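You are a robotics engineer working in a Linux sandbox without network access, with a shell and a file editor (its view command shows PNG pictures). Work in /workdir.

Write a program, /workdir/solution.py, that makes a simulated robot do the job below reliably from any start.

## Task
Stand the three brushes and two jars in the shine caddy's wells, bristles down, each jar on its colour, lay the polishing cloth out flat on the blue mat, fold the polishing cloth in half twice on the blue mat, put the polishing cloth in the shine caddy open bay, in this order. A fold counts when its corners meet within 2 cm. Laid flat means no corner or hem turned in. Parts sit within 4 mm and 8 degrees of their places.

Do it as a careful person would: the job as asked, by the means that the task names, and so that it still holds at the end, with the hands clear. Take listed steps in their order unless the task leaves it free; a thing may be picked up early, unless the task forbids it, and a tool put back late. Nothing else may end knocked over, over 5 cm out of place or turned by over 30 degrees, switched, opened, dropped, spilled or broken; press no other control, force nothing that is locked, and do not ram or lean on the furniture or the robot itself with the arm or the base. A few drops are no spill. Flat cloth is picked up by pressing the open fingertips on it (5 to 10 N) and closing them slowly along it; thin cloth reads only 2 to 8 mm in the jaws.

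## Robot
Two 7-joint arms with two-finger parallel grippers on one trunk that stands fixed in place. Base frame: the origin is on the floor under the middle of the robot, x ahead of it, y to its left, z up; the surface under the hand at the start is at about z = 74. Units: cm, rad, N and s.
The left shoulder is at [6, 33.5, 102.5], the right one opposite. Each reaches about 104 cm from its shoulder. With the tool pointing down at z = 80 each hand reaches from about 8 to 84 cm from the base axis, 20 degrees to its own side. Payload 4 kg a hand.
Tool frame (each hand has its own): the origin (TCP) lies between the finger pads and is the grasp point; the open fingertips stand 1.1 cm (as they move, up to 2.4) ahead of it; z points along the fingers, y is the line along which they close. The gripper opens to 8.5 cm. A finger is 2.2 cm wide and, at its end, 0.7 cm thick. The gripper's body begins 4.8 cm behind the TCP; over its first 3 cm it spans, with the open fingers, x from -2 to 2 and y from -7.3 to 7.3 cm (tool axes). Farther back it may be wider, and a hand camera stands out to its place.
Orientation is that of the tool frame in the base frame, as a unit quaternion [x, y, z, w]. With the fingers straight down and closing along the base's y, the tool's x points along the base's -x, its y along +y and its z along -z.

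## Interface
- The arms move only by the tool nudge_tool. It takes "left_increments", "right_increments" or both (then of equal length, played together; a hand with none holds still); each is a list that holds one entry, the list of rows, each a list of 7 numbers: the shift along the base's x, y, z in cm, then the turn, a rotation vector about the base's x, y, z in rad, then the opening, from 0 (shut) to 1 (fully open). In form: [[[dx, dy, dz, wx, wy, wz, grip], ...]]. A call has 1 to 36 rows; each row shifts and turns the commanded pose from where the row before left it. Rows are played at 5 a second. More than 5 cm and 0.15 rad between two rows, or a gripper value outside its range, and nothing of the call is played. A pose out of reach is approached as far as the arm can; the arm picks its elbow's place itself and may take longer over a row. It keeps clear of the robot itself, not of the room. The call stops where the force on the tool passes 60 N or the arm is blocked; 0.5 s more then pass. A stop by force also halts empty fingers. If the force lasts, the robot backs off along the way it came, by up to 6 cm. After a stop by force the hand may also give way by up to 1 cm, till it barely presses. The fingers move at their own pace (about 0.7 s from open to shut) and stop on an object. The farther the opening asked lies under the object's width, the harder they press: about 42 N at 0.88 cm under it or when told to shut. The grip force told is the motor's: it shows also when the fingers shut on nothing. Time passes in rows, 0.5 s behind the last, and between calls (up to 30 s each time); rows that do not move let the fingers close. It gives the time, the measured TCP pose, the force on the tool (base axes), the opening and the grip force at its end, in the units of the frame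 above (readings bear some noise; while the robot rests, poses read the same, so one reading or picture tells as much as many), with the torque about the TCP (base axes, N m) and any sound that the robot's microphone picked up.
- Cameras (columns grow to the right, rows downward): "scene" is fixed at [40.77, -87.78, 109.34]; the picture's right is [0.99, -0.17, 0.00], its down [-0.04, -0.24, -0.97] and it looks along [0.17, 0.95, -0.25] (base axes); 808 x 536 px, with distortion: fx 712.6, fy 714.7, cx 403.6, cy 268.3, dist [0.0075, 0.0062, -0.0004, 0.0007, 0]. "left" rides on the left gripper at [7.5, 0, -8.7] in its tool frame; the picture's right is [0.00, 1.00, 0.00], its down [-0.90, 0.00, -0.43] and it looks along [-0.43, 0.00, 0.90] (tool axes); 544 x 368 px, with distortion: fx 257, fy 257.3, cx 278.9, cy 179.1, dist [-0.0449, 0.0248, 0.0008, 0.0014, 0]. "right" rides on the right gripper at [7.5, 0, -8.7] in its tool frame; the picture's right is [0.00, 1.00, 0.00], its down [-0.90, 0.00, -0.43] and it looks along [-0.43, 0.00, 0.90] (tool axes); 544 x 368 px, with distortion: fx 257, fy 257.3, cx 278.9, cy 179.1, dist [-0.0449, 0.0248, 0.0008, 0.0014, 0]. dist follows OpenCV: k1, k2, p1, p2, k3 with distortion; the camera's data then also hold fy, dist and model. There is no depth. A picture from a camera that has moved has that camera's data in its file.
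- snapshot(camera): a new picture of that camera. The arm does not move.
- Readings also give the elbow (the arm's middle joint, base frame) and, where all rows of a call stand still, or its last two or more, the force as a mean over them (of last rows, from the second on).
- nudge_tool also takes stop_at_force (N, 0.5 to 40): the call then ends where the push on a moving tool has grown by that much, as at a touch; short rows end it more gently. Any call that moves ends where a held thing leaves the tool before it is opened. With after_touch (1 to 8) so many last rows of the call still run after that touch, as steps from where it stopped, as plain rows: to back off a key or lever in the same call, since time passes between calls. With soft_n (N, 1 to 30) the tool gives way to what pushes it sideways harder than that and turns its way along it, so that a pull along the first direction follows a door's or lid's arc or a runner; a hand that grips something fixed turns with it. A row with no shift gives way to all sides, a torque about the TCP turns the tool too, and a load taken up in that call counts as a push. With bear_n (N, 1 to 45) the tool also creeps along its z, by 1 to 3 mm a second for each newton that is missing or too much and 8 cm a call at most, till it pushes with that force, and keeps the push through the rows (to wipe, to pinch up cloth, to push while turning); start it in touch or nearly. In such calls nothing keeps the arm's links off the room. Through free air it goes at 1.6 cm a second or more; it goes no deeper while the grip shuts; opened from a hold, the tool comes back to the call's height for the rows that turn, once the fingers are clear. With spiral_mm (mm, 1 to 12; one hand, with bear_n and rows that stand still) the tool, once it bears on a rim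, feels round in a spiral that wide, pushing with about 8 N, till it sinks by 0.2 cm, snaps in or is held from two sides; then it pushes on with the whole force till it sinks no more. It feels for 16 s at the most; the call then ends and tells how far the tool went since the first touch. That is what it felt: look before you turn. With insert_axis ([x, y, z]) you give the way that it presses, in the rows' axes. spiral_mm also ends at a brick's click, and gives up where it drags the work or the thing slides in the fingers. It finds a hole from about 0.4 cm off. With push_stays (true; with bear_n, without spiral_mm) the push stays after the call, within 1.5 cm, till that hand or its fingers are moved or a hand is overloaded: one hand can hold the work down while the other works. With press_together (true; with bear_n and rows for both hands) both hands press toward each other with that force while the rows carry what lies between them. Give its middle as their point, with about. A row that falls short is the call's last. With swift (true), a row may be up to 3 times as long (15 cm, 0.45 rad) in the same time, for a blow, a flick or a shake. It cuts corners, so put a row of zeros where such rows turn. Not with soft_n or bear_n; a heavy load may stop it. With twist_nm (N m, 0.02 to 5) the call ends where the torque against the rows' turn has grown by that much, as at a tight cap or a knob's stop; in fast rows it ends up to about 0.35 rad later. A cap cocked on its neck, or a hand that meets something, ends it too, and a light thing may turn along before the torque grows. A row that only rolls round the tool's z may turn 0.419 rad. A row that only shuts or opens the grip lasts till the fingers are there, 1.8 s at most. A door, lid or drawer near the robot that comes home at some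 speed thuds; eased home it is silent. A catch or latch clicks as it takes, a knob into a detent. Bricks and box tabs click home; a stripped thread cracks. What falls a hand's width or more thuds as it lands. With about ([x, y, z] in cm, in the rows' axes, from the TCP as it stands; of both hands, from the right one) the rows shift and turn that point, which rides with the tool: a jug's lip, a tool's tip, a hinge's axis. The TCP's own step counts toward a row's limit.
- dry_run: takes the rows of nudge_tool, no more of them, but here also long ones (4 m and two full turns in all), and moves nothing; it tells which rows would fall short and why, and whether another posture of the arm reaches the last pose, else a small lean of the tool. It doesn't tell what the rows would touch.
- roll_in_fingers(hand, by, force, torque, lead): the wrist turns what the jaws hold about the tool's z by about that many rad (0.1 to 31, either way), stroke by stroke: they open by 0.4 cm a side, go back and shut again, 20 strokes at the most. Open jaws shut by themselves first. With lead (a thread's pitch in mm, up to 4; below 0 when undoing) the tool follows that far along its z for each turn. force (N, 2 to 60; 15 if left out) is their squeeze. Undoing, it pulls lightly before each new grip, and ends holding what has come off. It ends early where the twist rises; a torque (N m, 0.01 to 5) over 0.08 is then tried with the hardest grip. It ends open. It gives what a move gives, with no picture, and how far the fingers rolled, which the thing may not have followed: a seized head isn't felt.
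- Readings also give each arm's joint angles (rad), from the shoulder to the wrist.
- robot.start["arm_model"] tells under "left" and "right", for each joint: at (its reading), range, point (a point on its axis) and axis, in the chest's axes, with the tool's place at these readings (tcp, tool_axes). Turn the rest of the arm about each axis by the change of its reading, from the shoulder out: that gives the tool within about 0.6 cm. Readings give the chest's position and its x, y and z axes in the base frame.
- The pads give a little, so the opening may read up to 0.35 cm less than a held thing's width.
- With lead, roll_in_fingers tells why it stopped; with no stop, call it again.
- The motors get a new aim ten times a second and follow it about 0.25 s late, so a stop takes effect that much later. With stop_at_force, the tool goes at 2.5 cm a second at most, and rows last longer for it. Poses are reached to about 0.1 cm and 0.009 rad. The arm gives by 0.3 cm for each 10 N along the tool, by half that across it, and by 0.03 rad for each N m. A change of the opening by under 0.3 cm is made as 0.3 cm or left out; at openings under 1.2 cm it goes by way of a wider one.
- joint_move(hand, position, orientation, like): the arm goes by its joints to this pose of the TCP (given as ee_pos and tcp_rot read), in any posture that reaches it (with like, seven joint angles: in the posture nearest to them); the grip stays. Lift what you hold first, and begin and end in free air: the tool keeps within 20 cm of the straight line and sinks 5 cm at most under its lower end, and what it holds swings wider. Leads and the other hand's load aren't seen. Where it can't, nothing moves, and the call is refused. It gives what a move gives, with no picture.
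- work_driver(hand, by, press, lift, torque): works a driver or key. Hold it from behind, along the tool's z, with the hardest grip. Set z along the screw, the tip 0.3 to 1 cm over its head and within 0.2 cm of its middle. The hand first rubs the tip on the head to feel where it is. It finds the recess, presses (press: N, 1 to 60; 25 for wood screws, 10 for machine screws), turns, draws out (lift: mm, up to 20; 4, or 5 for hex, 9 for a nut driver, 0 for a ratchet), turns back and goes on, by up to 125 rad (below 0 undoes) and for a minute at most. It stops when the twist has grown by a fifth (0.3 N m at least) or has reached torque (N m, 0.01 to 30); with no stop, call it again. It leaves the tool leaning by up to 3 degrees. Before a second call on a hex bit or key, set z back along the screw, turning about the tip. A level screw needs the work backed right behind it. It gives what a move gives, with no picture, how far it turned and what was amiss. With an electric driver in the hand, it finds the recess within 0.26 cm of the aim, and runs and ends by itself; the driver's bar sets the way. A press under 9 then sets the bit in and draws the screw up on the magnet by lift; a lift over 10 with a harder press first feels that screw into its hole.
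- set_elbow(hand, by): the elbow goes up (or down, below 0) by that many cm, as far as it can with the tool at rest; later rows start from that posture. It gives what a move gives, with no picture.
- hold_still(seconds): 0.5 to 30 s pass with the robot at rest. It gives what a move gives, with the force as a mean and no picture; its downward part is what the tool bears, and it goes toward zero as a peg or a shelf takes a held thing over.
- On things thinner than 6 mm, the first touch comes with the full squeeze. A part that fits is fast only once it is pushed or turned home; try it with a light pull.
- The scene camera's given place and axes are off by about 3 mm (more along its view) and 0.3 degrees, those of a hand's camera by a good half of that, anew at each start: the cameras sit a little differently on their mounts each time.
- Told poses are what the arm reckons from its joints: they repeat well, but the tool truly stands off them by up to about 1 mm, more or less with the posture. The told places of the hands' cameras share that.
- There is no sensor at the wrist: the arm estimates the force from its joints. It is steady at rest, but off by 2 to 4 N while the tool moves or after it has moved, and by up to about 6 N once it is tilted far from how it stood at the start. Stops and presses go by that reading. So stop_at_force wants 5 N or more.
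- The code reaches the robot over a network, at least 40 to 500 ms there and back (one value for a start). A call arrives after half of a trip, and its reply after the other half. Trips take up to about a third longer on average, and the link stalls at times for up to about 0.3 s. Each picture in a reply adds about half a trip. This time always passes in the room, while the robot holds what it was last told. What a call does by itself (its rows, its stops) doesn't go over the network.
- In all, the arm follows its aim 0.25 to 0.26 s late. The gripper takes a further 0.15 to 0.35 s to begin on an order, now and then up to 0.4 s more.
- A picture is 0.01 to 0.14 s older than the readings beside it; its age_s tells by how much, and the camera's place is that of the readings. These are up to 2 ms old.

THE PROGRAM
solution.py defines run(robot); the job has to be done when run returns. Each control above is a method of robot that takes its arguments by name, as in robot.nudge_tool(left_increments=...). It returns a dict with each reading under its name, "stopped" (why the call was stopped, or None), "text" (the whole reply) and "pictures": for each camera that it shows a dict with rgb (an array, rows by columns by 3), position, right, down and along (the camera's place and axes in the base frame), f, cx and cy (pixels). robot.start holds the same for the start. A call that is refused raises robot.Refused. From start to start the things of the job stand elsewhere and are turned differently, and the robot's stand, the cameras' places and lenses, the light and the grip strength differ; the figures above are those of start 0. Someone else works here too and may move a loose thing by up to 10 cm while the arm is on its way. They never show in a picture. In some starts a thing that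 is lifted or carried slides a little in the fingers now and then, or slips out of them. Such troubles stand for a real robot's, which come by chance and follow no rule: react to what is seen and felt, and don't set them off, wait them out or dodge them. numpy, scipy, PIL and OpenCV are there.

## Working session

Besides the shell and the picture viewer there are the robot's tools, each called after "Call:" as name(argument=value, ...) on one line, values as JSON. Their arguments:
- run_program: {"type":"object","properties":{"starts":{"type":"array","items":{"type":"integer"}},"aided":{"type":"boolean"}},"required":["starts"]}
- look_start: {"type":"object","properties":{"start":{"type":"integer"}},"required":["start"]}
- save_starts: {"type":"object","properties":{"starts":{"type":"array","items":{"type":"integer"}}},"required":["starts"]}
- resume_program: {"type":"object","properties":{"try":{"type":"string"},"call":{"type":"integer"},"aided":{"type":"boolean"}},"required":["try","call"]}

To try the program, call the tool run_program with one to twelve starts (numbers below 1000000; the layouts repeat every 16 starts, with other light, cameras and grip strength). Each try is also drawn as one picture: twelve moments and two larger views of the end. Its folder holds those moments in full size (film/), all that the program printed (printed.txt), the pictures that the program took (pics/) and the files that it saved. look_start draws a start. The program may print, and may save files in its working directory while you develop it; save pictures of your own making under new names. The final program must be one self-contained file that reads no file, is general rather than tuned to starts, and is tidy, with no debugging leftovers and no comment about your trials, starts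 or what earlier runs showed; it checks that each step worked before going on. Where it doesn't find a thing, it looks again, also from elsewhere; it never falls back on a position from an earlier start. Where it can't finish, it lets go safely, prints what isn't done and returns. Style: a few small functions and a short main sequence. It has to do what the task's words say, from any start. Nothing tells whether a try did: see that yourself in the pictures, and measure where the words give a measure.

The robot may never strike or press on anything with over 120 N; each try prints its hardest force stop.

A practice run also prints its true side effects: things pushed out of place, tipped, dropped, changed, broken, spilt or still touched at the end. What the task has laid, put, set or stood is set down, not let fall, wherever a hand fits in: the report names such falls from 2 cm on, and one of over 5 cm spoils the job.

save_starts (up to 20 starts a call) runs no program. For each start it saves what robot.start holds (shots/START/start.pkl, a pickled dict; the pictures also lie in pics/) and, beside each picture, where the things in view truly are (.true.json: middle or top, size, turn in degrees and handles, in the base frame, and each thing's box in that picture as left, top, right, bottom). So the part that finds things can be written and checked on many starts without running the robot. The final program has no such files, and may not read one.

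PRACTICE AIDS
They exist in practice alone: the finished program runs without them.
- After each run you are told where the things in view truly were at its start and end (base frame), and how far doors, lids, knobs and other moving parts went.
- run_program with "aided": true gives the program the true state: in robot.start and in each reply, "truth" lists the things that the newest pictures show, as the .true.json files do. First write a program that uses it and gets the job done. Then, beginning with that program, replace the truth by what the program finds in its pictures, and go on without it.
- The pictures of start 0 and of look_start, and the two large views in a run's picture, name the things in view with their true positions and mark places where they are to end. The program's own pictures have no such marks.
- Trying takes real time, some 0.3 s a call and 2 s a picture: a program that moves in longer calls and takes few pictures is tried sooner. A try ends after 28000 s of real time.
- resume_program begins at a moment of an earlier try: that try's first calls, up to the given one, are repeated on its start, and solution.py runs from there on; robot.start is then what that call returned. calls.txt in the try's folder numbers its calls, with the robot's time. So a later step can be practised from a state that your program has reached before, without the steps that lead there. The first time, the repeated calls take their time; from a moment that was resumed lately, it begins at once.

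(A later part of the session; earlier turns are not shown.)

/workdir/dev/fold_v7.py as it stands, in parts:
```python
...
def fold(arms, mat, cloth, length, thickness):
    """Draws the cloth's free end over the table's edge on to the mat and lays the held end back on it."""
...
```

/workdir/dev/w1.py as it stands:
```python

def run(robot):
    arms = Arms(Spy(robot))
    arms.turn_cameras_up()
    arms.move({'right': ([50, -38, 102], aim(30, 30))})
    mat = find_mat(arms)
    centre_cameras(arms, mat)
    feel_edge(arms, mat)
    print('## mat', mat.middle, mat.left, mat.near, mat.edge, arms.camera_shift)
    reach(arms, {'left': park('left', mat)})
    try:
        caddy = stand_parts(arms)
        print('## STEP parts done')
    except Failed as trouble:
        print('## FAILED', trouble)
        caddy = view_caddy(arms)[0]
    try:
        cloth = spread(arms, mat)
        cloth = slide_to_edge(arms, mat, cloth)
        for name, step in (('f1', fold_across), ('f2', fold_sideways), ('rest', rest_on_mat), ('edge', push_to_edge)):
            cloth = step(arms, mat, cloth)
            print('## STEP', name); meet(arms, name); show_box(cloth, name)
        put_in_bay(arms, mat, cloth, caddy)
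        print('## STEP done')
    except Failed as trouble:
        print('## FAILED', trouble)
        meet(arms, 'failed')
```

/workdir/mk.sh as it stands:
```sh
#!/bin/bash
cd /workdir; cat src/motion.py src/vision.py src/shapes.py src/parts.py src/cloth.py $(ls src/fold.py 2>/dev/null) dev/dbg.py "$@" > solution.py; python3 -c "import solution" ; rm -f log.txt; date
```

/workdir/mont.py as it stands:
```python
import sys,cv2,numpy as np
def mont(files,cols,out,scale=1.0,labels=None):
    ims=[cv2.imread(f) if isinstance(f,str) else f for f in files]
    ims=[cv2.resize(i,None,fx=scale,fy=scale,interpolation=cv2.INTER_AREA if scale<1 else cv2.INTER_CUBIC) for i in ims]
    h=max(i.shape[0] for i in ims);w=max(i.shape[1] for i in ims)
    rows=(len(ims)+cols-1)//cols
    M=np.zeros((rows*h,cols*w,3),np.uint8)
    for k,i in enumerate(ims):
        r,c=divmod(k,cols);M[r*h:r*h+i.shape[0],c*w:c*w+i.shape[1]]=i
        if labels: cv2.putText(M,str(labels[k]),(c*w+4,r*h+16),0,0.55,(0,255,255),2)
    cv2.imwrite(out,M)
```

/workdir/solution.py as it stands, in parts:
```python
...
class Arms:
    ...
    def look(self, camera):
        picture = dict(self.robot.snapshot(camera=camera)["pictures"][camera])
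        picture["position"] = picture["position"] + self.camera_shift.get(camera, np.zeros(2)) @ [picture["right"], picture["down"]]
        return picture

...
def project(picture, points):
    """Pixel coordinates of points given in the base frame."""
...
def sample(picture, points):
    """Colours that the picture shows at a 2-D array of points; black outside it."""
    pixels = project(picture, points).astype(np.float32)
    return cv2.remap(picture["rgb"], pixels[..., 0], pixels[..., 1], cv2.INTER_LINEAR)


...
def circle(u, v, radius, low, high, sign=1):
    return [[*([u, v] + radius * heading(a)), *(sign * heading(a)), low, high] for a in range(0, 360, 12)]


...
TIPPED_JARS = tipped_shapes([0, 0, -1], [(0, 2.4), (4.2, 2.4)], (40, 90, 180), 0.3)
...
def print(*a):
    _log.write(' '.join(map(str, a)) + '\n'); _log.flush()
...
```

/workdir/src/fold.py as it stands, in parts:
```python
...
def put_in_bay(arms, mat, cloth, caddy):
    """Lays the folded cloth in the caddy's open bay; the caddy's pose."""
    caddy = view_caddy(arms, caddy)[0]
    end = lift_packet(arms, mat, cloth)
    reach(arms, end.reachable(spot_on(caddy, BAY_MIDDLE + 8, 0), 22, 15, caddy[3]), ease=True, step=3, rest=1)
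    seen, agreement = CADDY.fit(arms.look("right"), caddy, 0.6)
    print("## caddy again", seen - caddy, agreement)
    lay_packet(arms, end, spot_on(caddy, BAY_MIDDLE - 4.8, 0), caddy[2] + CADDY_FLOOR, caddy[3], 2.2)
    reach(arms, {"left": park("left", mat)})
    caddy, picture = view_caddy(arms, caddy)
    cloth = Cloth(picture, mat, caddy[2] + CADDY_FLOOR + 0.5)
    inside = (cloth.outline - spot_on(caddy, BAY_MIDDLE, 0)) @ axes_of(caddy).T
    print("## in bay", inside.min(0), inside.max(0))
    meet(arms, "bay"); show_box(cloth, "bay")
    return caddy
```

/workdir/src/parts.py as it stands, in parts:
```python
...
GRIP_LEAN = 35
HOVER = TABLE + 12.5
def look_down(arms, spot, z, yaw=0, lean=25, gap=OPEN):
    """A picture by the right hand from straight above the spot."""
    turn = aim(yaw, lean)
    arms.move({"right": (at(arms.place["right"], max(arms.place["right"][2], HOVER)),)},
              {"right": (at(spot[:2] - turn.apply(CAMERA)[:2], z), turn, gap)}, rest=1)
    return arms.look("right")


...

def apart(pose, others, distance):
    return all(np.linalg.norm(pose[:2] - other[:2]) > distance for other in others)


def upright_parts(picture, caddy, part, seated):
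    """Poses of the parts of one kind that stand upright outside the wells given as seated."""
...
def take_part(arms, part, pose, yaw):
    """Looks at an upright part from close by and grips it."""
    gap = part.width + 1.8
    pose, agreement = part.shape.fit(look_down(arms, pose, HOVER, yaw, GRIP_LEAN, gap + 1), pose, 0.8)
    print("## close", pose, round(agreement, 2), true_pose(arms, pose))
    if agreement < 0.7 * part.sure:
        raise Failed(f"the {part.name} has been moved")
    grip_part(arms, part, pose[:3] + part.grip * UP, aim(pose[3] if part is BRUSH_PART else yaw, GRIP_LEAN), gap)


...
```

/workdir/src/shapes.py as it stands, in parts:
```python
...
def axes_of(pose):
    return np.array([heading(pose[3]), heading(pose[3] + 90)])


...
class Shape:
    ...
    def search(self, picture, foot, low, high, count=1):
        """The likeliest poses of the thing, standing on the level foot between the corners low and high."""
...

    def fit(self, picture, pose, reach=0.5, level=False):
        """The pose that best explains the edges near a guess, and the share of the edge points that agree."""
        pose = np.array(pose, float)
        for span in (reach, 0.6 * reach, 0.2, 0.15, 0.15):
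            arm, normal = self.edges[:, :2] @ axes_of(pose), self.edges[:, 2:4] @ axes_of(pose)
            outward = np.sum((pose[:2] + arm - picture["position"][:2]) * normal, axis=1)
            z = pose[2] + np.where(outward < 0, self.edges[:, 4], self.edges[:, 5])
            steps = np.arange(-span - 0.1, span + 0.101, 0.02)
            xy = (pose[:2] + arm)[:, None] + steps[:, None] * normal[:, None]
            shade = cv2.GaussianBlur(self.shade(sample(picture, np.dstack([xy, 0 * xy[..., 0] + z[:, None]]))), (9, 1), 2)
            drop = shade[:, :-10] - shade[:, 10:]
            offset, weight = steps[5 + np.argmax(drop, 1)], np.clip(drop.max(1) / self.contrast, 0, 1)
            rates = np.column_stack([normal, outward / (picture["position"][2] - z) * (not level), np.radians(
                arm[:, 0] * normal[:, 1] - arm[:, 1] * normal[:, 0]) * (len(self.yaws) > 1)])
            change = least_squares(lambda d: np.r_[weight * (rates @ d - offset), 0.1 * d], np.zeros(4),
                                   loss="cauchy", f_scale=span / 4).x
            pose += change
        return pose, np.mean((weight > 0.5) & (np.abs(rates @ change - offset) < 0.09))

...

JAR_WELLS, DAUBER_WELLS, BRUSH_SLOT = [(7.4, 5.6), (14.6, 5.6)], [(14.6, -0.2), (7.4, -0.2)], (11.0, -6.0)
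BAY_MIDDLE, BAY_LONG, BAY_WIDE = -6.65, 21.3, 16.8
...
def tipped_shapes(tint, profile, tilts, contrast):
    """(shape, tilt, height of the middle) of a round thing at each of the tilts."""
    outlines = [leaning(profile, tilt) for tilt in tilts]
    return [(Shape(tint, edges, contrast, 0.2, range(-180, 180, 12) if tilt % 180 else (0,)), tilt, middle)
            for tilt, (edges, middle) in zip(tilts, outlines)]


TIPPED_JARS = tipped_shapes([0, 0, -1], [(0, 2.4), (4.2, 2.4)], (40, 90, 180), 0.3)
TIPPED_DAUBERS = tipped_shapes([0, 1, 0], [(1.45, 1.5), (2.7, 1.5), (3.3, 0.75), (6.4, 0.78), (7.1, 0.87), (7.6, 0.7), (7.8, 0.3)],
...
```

View /workdir/v/a.png

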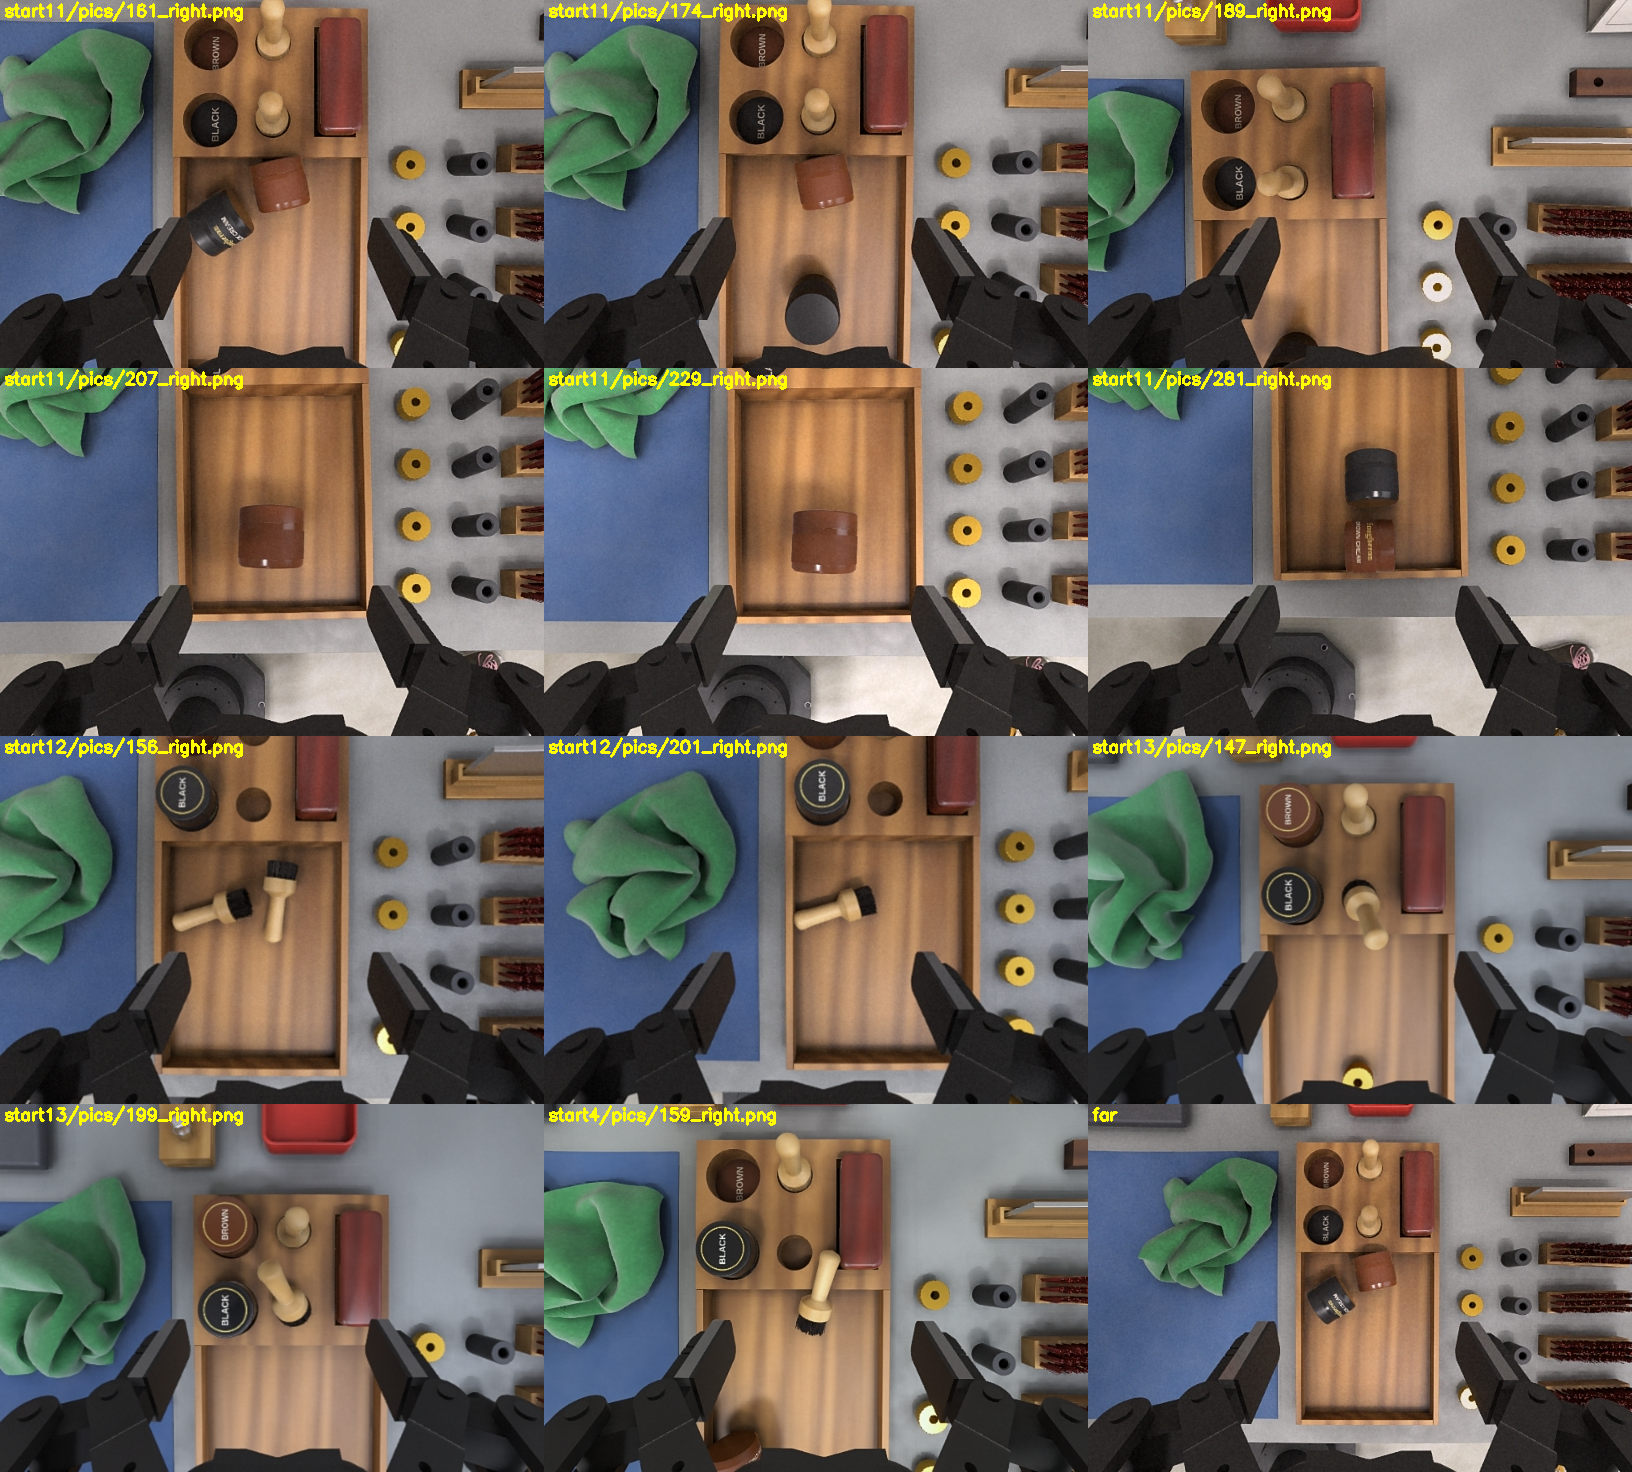

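```bash
cd /workdir; cp src/parts.py dev/parts_v1.py; cp src/shapes.py dev/shapes_v1.py; python3 - <<'E'
s=open('src/shapes.py').read()
i=s.index('    def fit(self'); j=s.index('JAR_WELLS, DAUBER_WELLS')
s=s[:i]+'''    def measure(self, picture, pose, span):
        """For each edge point: how it moves with the pose, how far off the picture shows it, and how clearly."""
        arm, normal = self.edges[:, :2] @ axes_of(pose), self.edges[:, 2:4] @ axes_of(pose)
        outward = np.sum((pose[:2] + arm - picture["position"][:2]) * normal, axis=1)
        z = pose[2] + np.where(outward < 0, self.edges[:, 4], self.edges[:, 5])
        steps = np.arange(-span - 0.1, span + 0.101, 0.02)
        xy = (pose[:2] + arm)[:, None] + steps[:, None] * normal[:, None]
        shade = cv2.GaussianBlur(self.shade(sample(picture, np.dstack([xy, 0 * xy[..., 0] + z[:, None]]))), (9, 1), 2)
        drop = shade[:, :-10] - shade[:, 10:]
        turning = np.radians(arm[:, 0] * normal[:, 1] - arm[:, 1] * normal[:, 0]) * (len(self.yaws) > 1)
        rates = np.column_stack([normal, outward / (picture["position"][2] - z), turning])
        return rates, steps[5 + np.argmax(drop, 1)], np.clip(drop.max(1) / self.contrast, 0, 1)

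    def fit(self, pictures, pose, reach=0.5, level=False):
        """The pose that best explains the edges near a guess, and the share of the edge points that agree."""
        pose = np.array(pose, float)
        for span in (reach, 0.6 * reach, 0.2, 0.15, 0.15):
            rates, offset, weight = map(np.concatenate, zip(*[self.measure(picture, pose, span) for picture in pictures]))
            rates[:, 2] *= not level
            change = least_squares(lambda d: np.r_[weight * (rates @ d - offset), 0.1 * d], np.zeros(4),
                                   loss="cauchy", f_scale=span / 4).x
            pose += change
        return pose, np.mean((weight > 0.5) & (np.abs(rates @ change - offset) < 0.09))

    def find(self, pictures, feet, middle, count=1, half=(27, 20), level=False):
        """Fitted poses with their agreement, the best first and no two at one place."""
        low, high = np.subtract(middle[:2], half), np.add(middle[:2], half)
        return distinct([self.fit(pictures, pose, 3 * self.cell, level)
                         for foot in feet for pose in self.search(pictures[0], foot, low, high, count)])


def apart(pose, others, distance):
    return all(np.linalg.norm(pose[:2] - other[:2]) > distance for other in others)


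def distinct(fits):
    found = []
    for pose, agreement in sorted(fits, key=lambda fit: -fit[1]):
        if apart(pose, [other for other, _ in found], 2.5):
            found.append((pose, agreement))
    return found


'''+s[j:]
i=s.index('TIPPED_JARS =')
s=s[:i]+'''TIPPED_JARS = tipped_shapes([0, -1, 0], [(0, 2.3), (0.2, 2.4), (4.0, 2.4), (4.2, 2.3)], (90, 65, 45, 25, 180), 0.25)
TIPPED_DAUBERS = tipped_shapes([0, 1, 0], [(1.45, 1.5), (2.7, 1.5), (3.3, 0.75), (6.4, 0.78), (7.1, 0.87), (7.6, 0.7), (7.8, 0.3)],
                               (98, 112, 70, 84, 40, 55, 15, 27), 0.1)
'''
open('src/shapes.py','w').write(s)
import re
for f in ('src/parts.py','src/fold.py'):
    s=open(f).read()
    s=re.sub(r'\.(fit|find)\(picture,',r'.\1([picture],',s)
    s=s.replace('part.shape.fit(look_down(arms, pose, HOVER, yaw, GRIP_LEAN, gap + 1),','part.shape.fit([look_down(arms, pose, HOVER, yaw, GRIP_LEAN, gap + 1)],')
    s=s.replace('CADDY.fit(arms.look("right"),','CADDY.fit([arms.look("right")],')
    s=s.replace('''def apart(pose, others, distance):
    return all(np.linalg.norm(pose[:2] - other[:2]) > distance for other in others)


''','')
    open(f,'w').write(s)
E
cat > dev/t_tip.py <<'E'
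import sys,json,cv2,time,numpy as np
sys.path.insert(0,'.')
import solution as S
def load(f):
    p=json.load(open(f[:-4]+'.json'))
    p={k:(np.array(v) if isinstance(v,list) else v) for k,v in p.items()}
    p['rgb']=cv2.imread(f)[...,::-1].copy(); return p
for close,far,caddy in json.load(open('dev/tipped.json')):
    part=S.JAR_PART if 'start11' in close else S.DAUBER_PART
    caddy=np.array(caddy); t=time.time()
    P=load(far); C=load(close)
    c=S.distinct([f for shape,tilt,h in part.tipped[::2] for f in shape.find([P],caddy[2]+np.array([S.CADDY_FLOOR,S.CADDY_HEIGHT]),caddy,4,level=True)])
    print(close[18:], round(time.time()-t,1), [(p[:2].round(1).tolist(),round(a,2)) for p,a in c[:6]])
    for p,a in c[:4]:
        r=sorted([(round(a,2),tilt,q.round(1).tolist()) for shape,tilt,h in part.tipped for q,a in shape.find([C,P],caddy[2]+np.array([0.8,2.2]),p,1,(7,7))[:1] if np.linalg.norm(q[:2]-p[:2])<3],reverse=True)
        print('     ',r[:3])
E
./mk.sh dev/w1.py; python3 dev/t_tip.py
```

```text
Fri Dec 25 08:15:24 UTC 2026
start11/pics/161_right.png 1.4 [([72.6, -28.0], 0.51), ([78.5, -21.9], 0.46), ([85.6, -21.9], 0.46), ([79.8, -33.7], 0.45), ([70.3, -21.6], 0.29), ([56.6, -43.2], 0.17)]
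      [(0.59, 90, [72.6, -28.3, 74.8, -167.7]), (0.59, 65, [72.9, -28.2, 73.8, -168.0]), (0.5, 45, [73.1, -28.2, 73.5, -167.9])]
      [(0.57, 25, [79.0, -21.3, 72.4, -132.1]), (0.56, 45, [79.4, -21.5, 73.0, 195.8]), (0.55, 180, [79.5, -20.8, 70.3, 0.0])]
      [(0.64, 25, [86.1, -21.7, 73.6, -156.8]), (0.34, 45, [84.5, -22.4, 74.9, -156.5]), (0.28, 90, [86.1, -21.5, 74.9, -144.7])]
      [(0.64, 90, [79.4, -33.8, 74.8, -0.1]), (0.53, 65, [79.9, -33.8, 74.4, -184.5]), (0.45, 45, [79.8, -33.8, 74.7, 9.3])]
start11/pics/174_right.png 1.4 [([60.9, -27.2], 0.8), ([73.2, -28.0], 0.54), ([78.5, -21.9], 0.46), ([85.6, -21.9], 0.46), ([79.4, -33.1], 0.36)]
      [(0.91, 180, [60.7, -27.1, 74.4, 0.0]), (0.47, 65, [61.4, -27.2, 74.6, 1.0]), (0.46, 25, [61.0, -27.1, 74.0, -167.0])]
      [(0.68, 90, [72.6, -28.1, 74.6, -168.5]), (0.62, 65, [72.9, -28.0, 73.9, -168.1]), (0.52, 45, [73.0, -28.0, 73.4, -168.2])]
      [(0.56, 45, [79.4, -21.6, 72.9, 196.0]), (0.55, 25, [79.1, -21.3, 72.1, -130.9]), (0.42, 180, [79.5, -20.8, 70.1, 0.0])]
      [(0.69, 25, [86.1, -21.7, 73.5, -160.1]), (0.34, 45, [85.1, -22.2, 73.8, -144.3]), (0.31, 90, [86.5, -21.3, 73.9, 41.6])]
start11/pics/189_right.png 1.4 [([79.7, -33.3], 0.54), ([78.6, -21.4], 0.46), ([85.7, -21.3], 0.46), ([84.6, -33.2], 0.43), ([61.7, -26.6], 0.22), ([57.4, -42.5], 0.15)]
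      [(0.47, 90, [79.7, -33.3, 74.6, -89.0]), (0.38, 45, [80.3, -33.5, 73.6, 5.5]), (0.35, 65, [80.3, -33.4, 74.5, -0.2])]
      [(0.61, 25, [78.8, -20.8, 73.1, -100.9]), (0.43, 180, [78.6, -21.3, 76.5, 0.0]), (0.34, 45, [79.3, -21.6, 73.6, -42.8])]
      [(0.57, 25, [86.2, -20.8, 73.1, -129.9]), (0.45, 180, [85.8, -21.2, 76.4, 0.0]), (0.36, 45, [86.9, -21.2, 73.3, -166.8])]
      [(0.34, 65, [84.6, -33.3, 74.4, -180.7]), (0.31, 45, [84.5, -33.4, 75.2, -5.1]), (0.24, 25, [85.2, -33.2, 73.4, 0.5])]
start11/pics/207_right.png 1.4 [([79.7, -33.3], 0.66), ([78.6, -21.4], 0.46), ([85.7, -21.3], 0.46), ([83.8, -32.6], 0.43), ([65.0, -25.5], 0.33), ([58.3, -41.9], 0.22)]
      [(0.15, 65, [79.5, -33.8, 73.6, -108.5]), (0.12, 45, [77.9, -31.2, 75.7, -120.9])]
      [(0.28, 180, [78.4, -21.5, 74.0, 0.0]), (0.2, 25, [77.1, -21.9, 76.3, -164.4])]
      []
      []
start11/pics/229_right.png 1.4 [([84.9, -33.2], 0.52), ([79.7, -33.2], 0.46), ([78.6, -21.4], 0.46), ([85.7, -21.3], 0.46), ([59.0, -26.9], 0.41), ([57.8, -42.2], 0.2)]
      []
      [(0.15, 180, [80.3, -33.9, 71.7, 0.0]), (0.15, 65, [79.8, -32.6, 73.6, -107.7])]
      [(0.36, 25, [78.3, -21.5, 74.5, -154.9]), (0.29, 180, [78.6, -21.3, 73.3, 0.0])]
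      []
start11/pics/281_right.png 1.5 [([79.7, -33.2], 0.54), ([62.5, -27.3], 0.5), ([78.6, -21.4], 0.46), ([85.8, -21.3], 0.46), ([83.8, -32.6], 0.36), ([56.9, -27.1], 0.24)]
      []
      [(0.51, 65, [62.2, -27.3, 73.8, -178.4]), (0.48, 90, [62.6, -27.3, 74.6, 1.0]), (0.45, 45, [62.2, -27.3, 74.1, -179.5])]
      []
      []
start12/pics/156_right.png 5.1 [([68.4, -24.8], 0.64), ([68.1, -17.3], 0.57), ([75.7, -25.7], 0.53), ([55.4, -36.7], 0.5), ([70.8, -17.4], 0.5), ([72.8, -5.6], 0.47)]
      [(0.74, 98, [68.7, -24.8, 74.3, 172.9]), (0.68, 84, [68.5, -24.8, 73.4, 171.9]), (0.64, 112, [68.5, -24.8, 73.6, 173.7])]
      [(0.79, 98, [68.3, -17.9, 75.0, 107.5]), (0.66, 84, [68.1, -17.4, 74.5, 108.1]), (0.64, 112, [68.2, -17.6, 74.4, 107.2])]
      [(0.5, 15, [75.7, -24.0, 74.2, -167.9]), (0.4, 84, [76.2, -27.2, 75.4, -98.9]), (0.39, 70, [75.9, -26.1, 74.3, -90.3])]
      []
start12/pics/201_right.png 5.0 [([68.0, -17.1], 0.71), ([87.2, -22.8], 0.59), ([71.1, -17.6], 0.47), ([49.0, -7.5], 0.46), ([60.4, -17.4], 0.45), ([78.5, -20.2], 0.43)]
      [(0.8, 98, [68.0, -17.1, 75.0, 107.5]), (0.75, 70, [68.0, -17.2, 73.8, 106.9]), (0.73, 84, [67.9, -16.9, 74.7, 107.1])]
      []
      [(0.5, 15, [71.5, -17.1, 76.4, -36.0]), (0.4, 27, [71.7, -17.0, 75.2, -45.8])]
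      [(0.3, 55, [51.2, -8.1, 72.4, -76.0]), (0.24, 112, [51.8, -7.6, 76.2, 134.6])]
start13/pics/147_right.png 4.8 [([77.1, -23.2], 0.71), ([62.4, -37.9], 0.54), ([60.0, -22.3], 0.53), ([87.4, -22.2], 0.53), ([76.3, -26.8], 0.45), ([82.0, -24.1], 0.44)]
      [(0.69, 27, [77.0, -23.1, 76.7, -156.0]), (0.63, 40, [76.6, -23.2, 76.4, -156.5]), (0.52, 15, [77.9, -23.2, 77.1, -108.4])]
      [(0.38, 40, [62.8, -40.7, 76.6, 54.7])]
      [(0.42, 15, [60.3, -21.6, 75.7, 144.5]), (0.32, 27, [60.5, -20.8, 75.4, 108.2]), (0.28, 55, [62.5, -23.6, 75.1, -42.3])]
      [(0.5, 112, [87.6, -21.3, 81.5, -76.6]), (0.47, 15, [86.8, -22.2, 75.9, -0.1]), (0.46, 98, [86.6, -21.9, 83.6, -88.0])]
start13/pics/199_right.png 4.6 [([80.7, -21.0], 0.73), ([59.9, -22.3], 0.56), ([83.1, -20.4], 0.53), ([87.2, -17.1], 0.44), ([75.9, -26.1], 0.42), ([50.8, -7.9], 0.39)]
      [(0.82, 40, [80.7, -21.1, 76.5, 31.2]), (0.63, 27, [80.2, -21.3, 76.2, 32.4]), (0.62, 55, [81.0, -20.9, 76.5, 28.7])]
      []
      [(0.84, 40, [80.7, -21.1, 76.5, 31.2]), (0.61, 55, [81.0, -20.9, 76.5, 28.7]), (0.52, 70, [81.1, -20.9, 76.0, 27.6])]
      []
start4/pics/159_right.png 4.4 [([75.9, -20.1], 0.96), ([60.9, 0.2], 0.54), ([87.5, -17.7], 0.53), ([57.3, -12.3], 0.44), ([78.6, -15.2], 0.43), ([81.3, -19.0], 0.42)]
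      [(0.89, 70, [75.8, -20.1, 74.9, -16.9]), (0.78, 55, [75.7, -20.0, 75.1, -16.4]), (0.75, 84, [75.7, -20.1, 75.5, -17.3])]
      [(0.26, 27, [60.0, -1.4, 74.4, 12.7]), (0.2, 15, [59.1, -2.2, 74.7, -60.2]), (0.18, 70, [62.2, 2.4, 74.8, -52.3])]
      [(0.53, 40, [87.8, -17.2, 75.2, 11.2]), (0.46, 98, [88.6, -17.2, 75.2, 7.7]), (0.45, 15, [86.4, -17.4, 77.4, 11.4])]
      [(0.32, 55, [60.0, -12.6, 75.3, -55.4]), (0.3, 40, [59.0, -12.6, 72.8, -37.9]), (0.29, 70, [59.0, -10.3, 74.5, -73.0])]
```

```bash
cd /workdir; cat > dev/t_tip2.py <<'E'
import sys,json,cv2,time,numpy as np
sys.path.insert(0,'.')
import solution as S
from mont import *
def load(f):
    p=json.load(open(f[:-4]+'.json'))
    p={k:(np.array(v) if isinstance(v,list) else v) for k,v in p.items()}
    p['rgb']=cv2.imread(f)[...,::-1].copy(); return p
d=json.load(open('dev/tipped.json'))
ims=[]
for k,guess in ((0,[72.6,-28.2,74.75,12]),(0,[69.3,-23,74.75,-58]),(3,[60.3,-27.6,74.75,0]),(5,[62.5,-27.3,74.75,0]),(5,[56.7,-27.1,74.75,90])):
  for f in d[k][:2]:
    P=load(f); shape=S.TIPPED_JARS[0][0]
    pose,a=shape.fit([P],guess,0.6,True)
    rates,off,w=shape.measure(P,pose,0.15)
    e=shape.edges; arm,n=e[:,:2]@S.axes_of(pose),e[:,2:4]@S.axes_of(pose)
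    outward=np.sum((pose[:2]+arm-P['position'][:2])*n,1); z=pose[2]+np.where(outward<0,e[:,4],e[:,5])
    px=S.project(P,np.c_[pose[:2]+arm,z]); c=px.mean(0).astype(int); R=45
    im=cv2.resize(cv2.copyMakeBorder(P['rgb'][...,::-1],R,R,R,R,0)[c[1]:c[1]+2*R,c[0]:c[0]+2*R],None,fx=4,fy=4,interpolation=cv2.INTER_CUBIC)
    for p,o,ww in zip(px,off,w): cv2.circle(im,tuple(((p-c+R+0.5)*4).astype(int)),2,(0,255,0) if ww>.5 and abs(o)<.09 else (0,0,255) if ww>.5 else (255,255,0),-1)
    ims.append(im); print(pose,a)
mont(ims,4,'v/a.png')
E
python3 dev/t_tip2.py
```

```text
[ 72.63 -28.26  74.75  11.86] 0.6610169491525424
[ 72.63 -28.24  74.75  11.52] 0.5423728813559322
[ 69.18 -22.94  74.75 -60.63] 0.6271186440677966
[ 69.15 -22.95  74.75 -57.5 ] 0.4915254237288136
[ 60.48 -27.35  74.75  -0.16] 0.4745762711864407
[ 60.01 -27.23  74.75  -0.99] 0.3898305084745763
[ 62.34 -27.37  74.75   1.27] 0.7796610169491526
[ 62.36 -27.27  74.75   1.31] 0.4915254237288136
[ 56.37 -27.13  74.75  90.04] 0.5084745762711864
[ 56.29 -27.03  74.75  91.45] 0.5254237288135594
```

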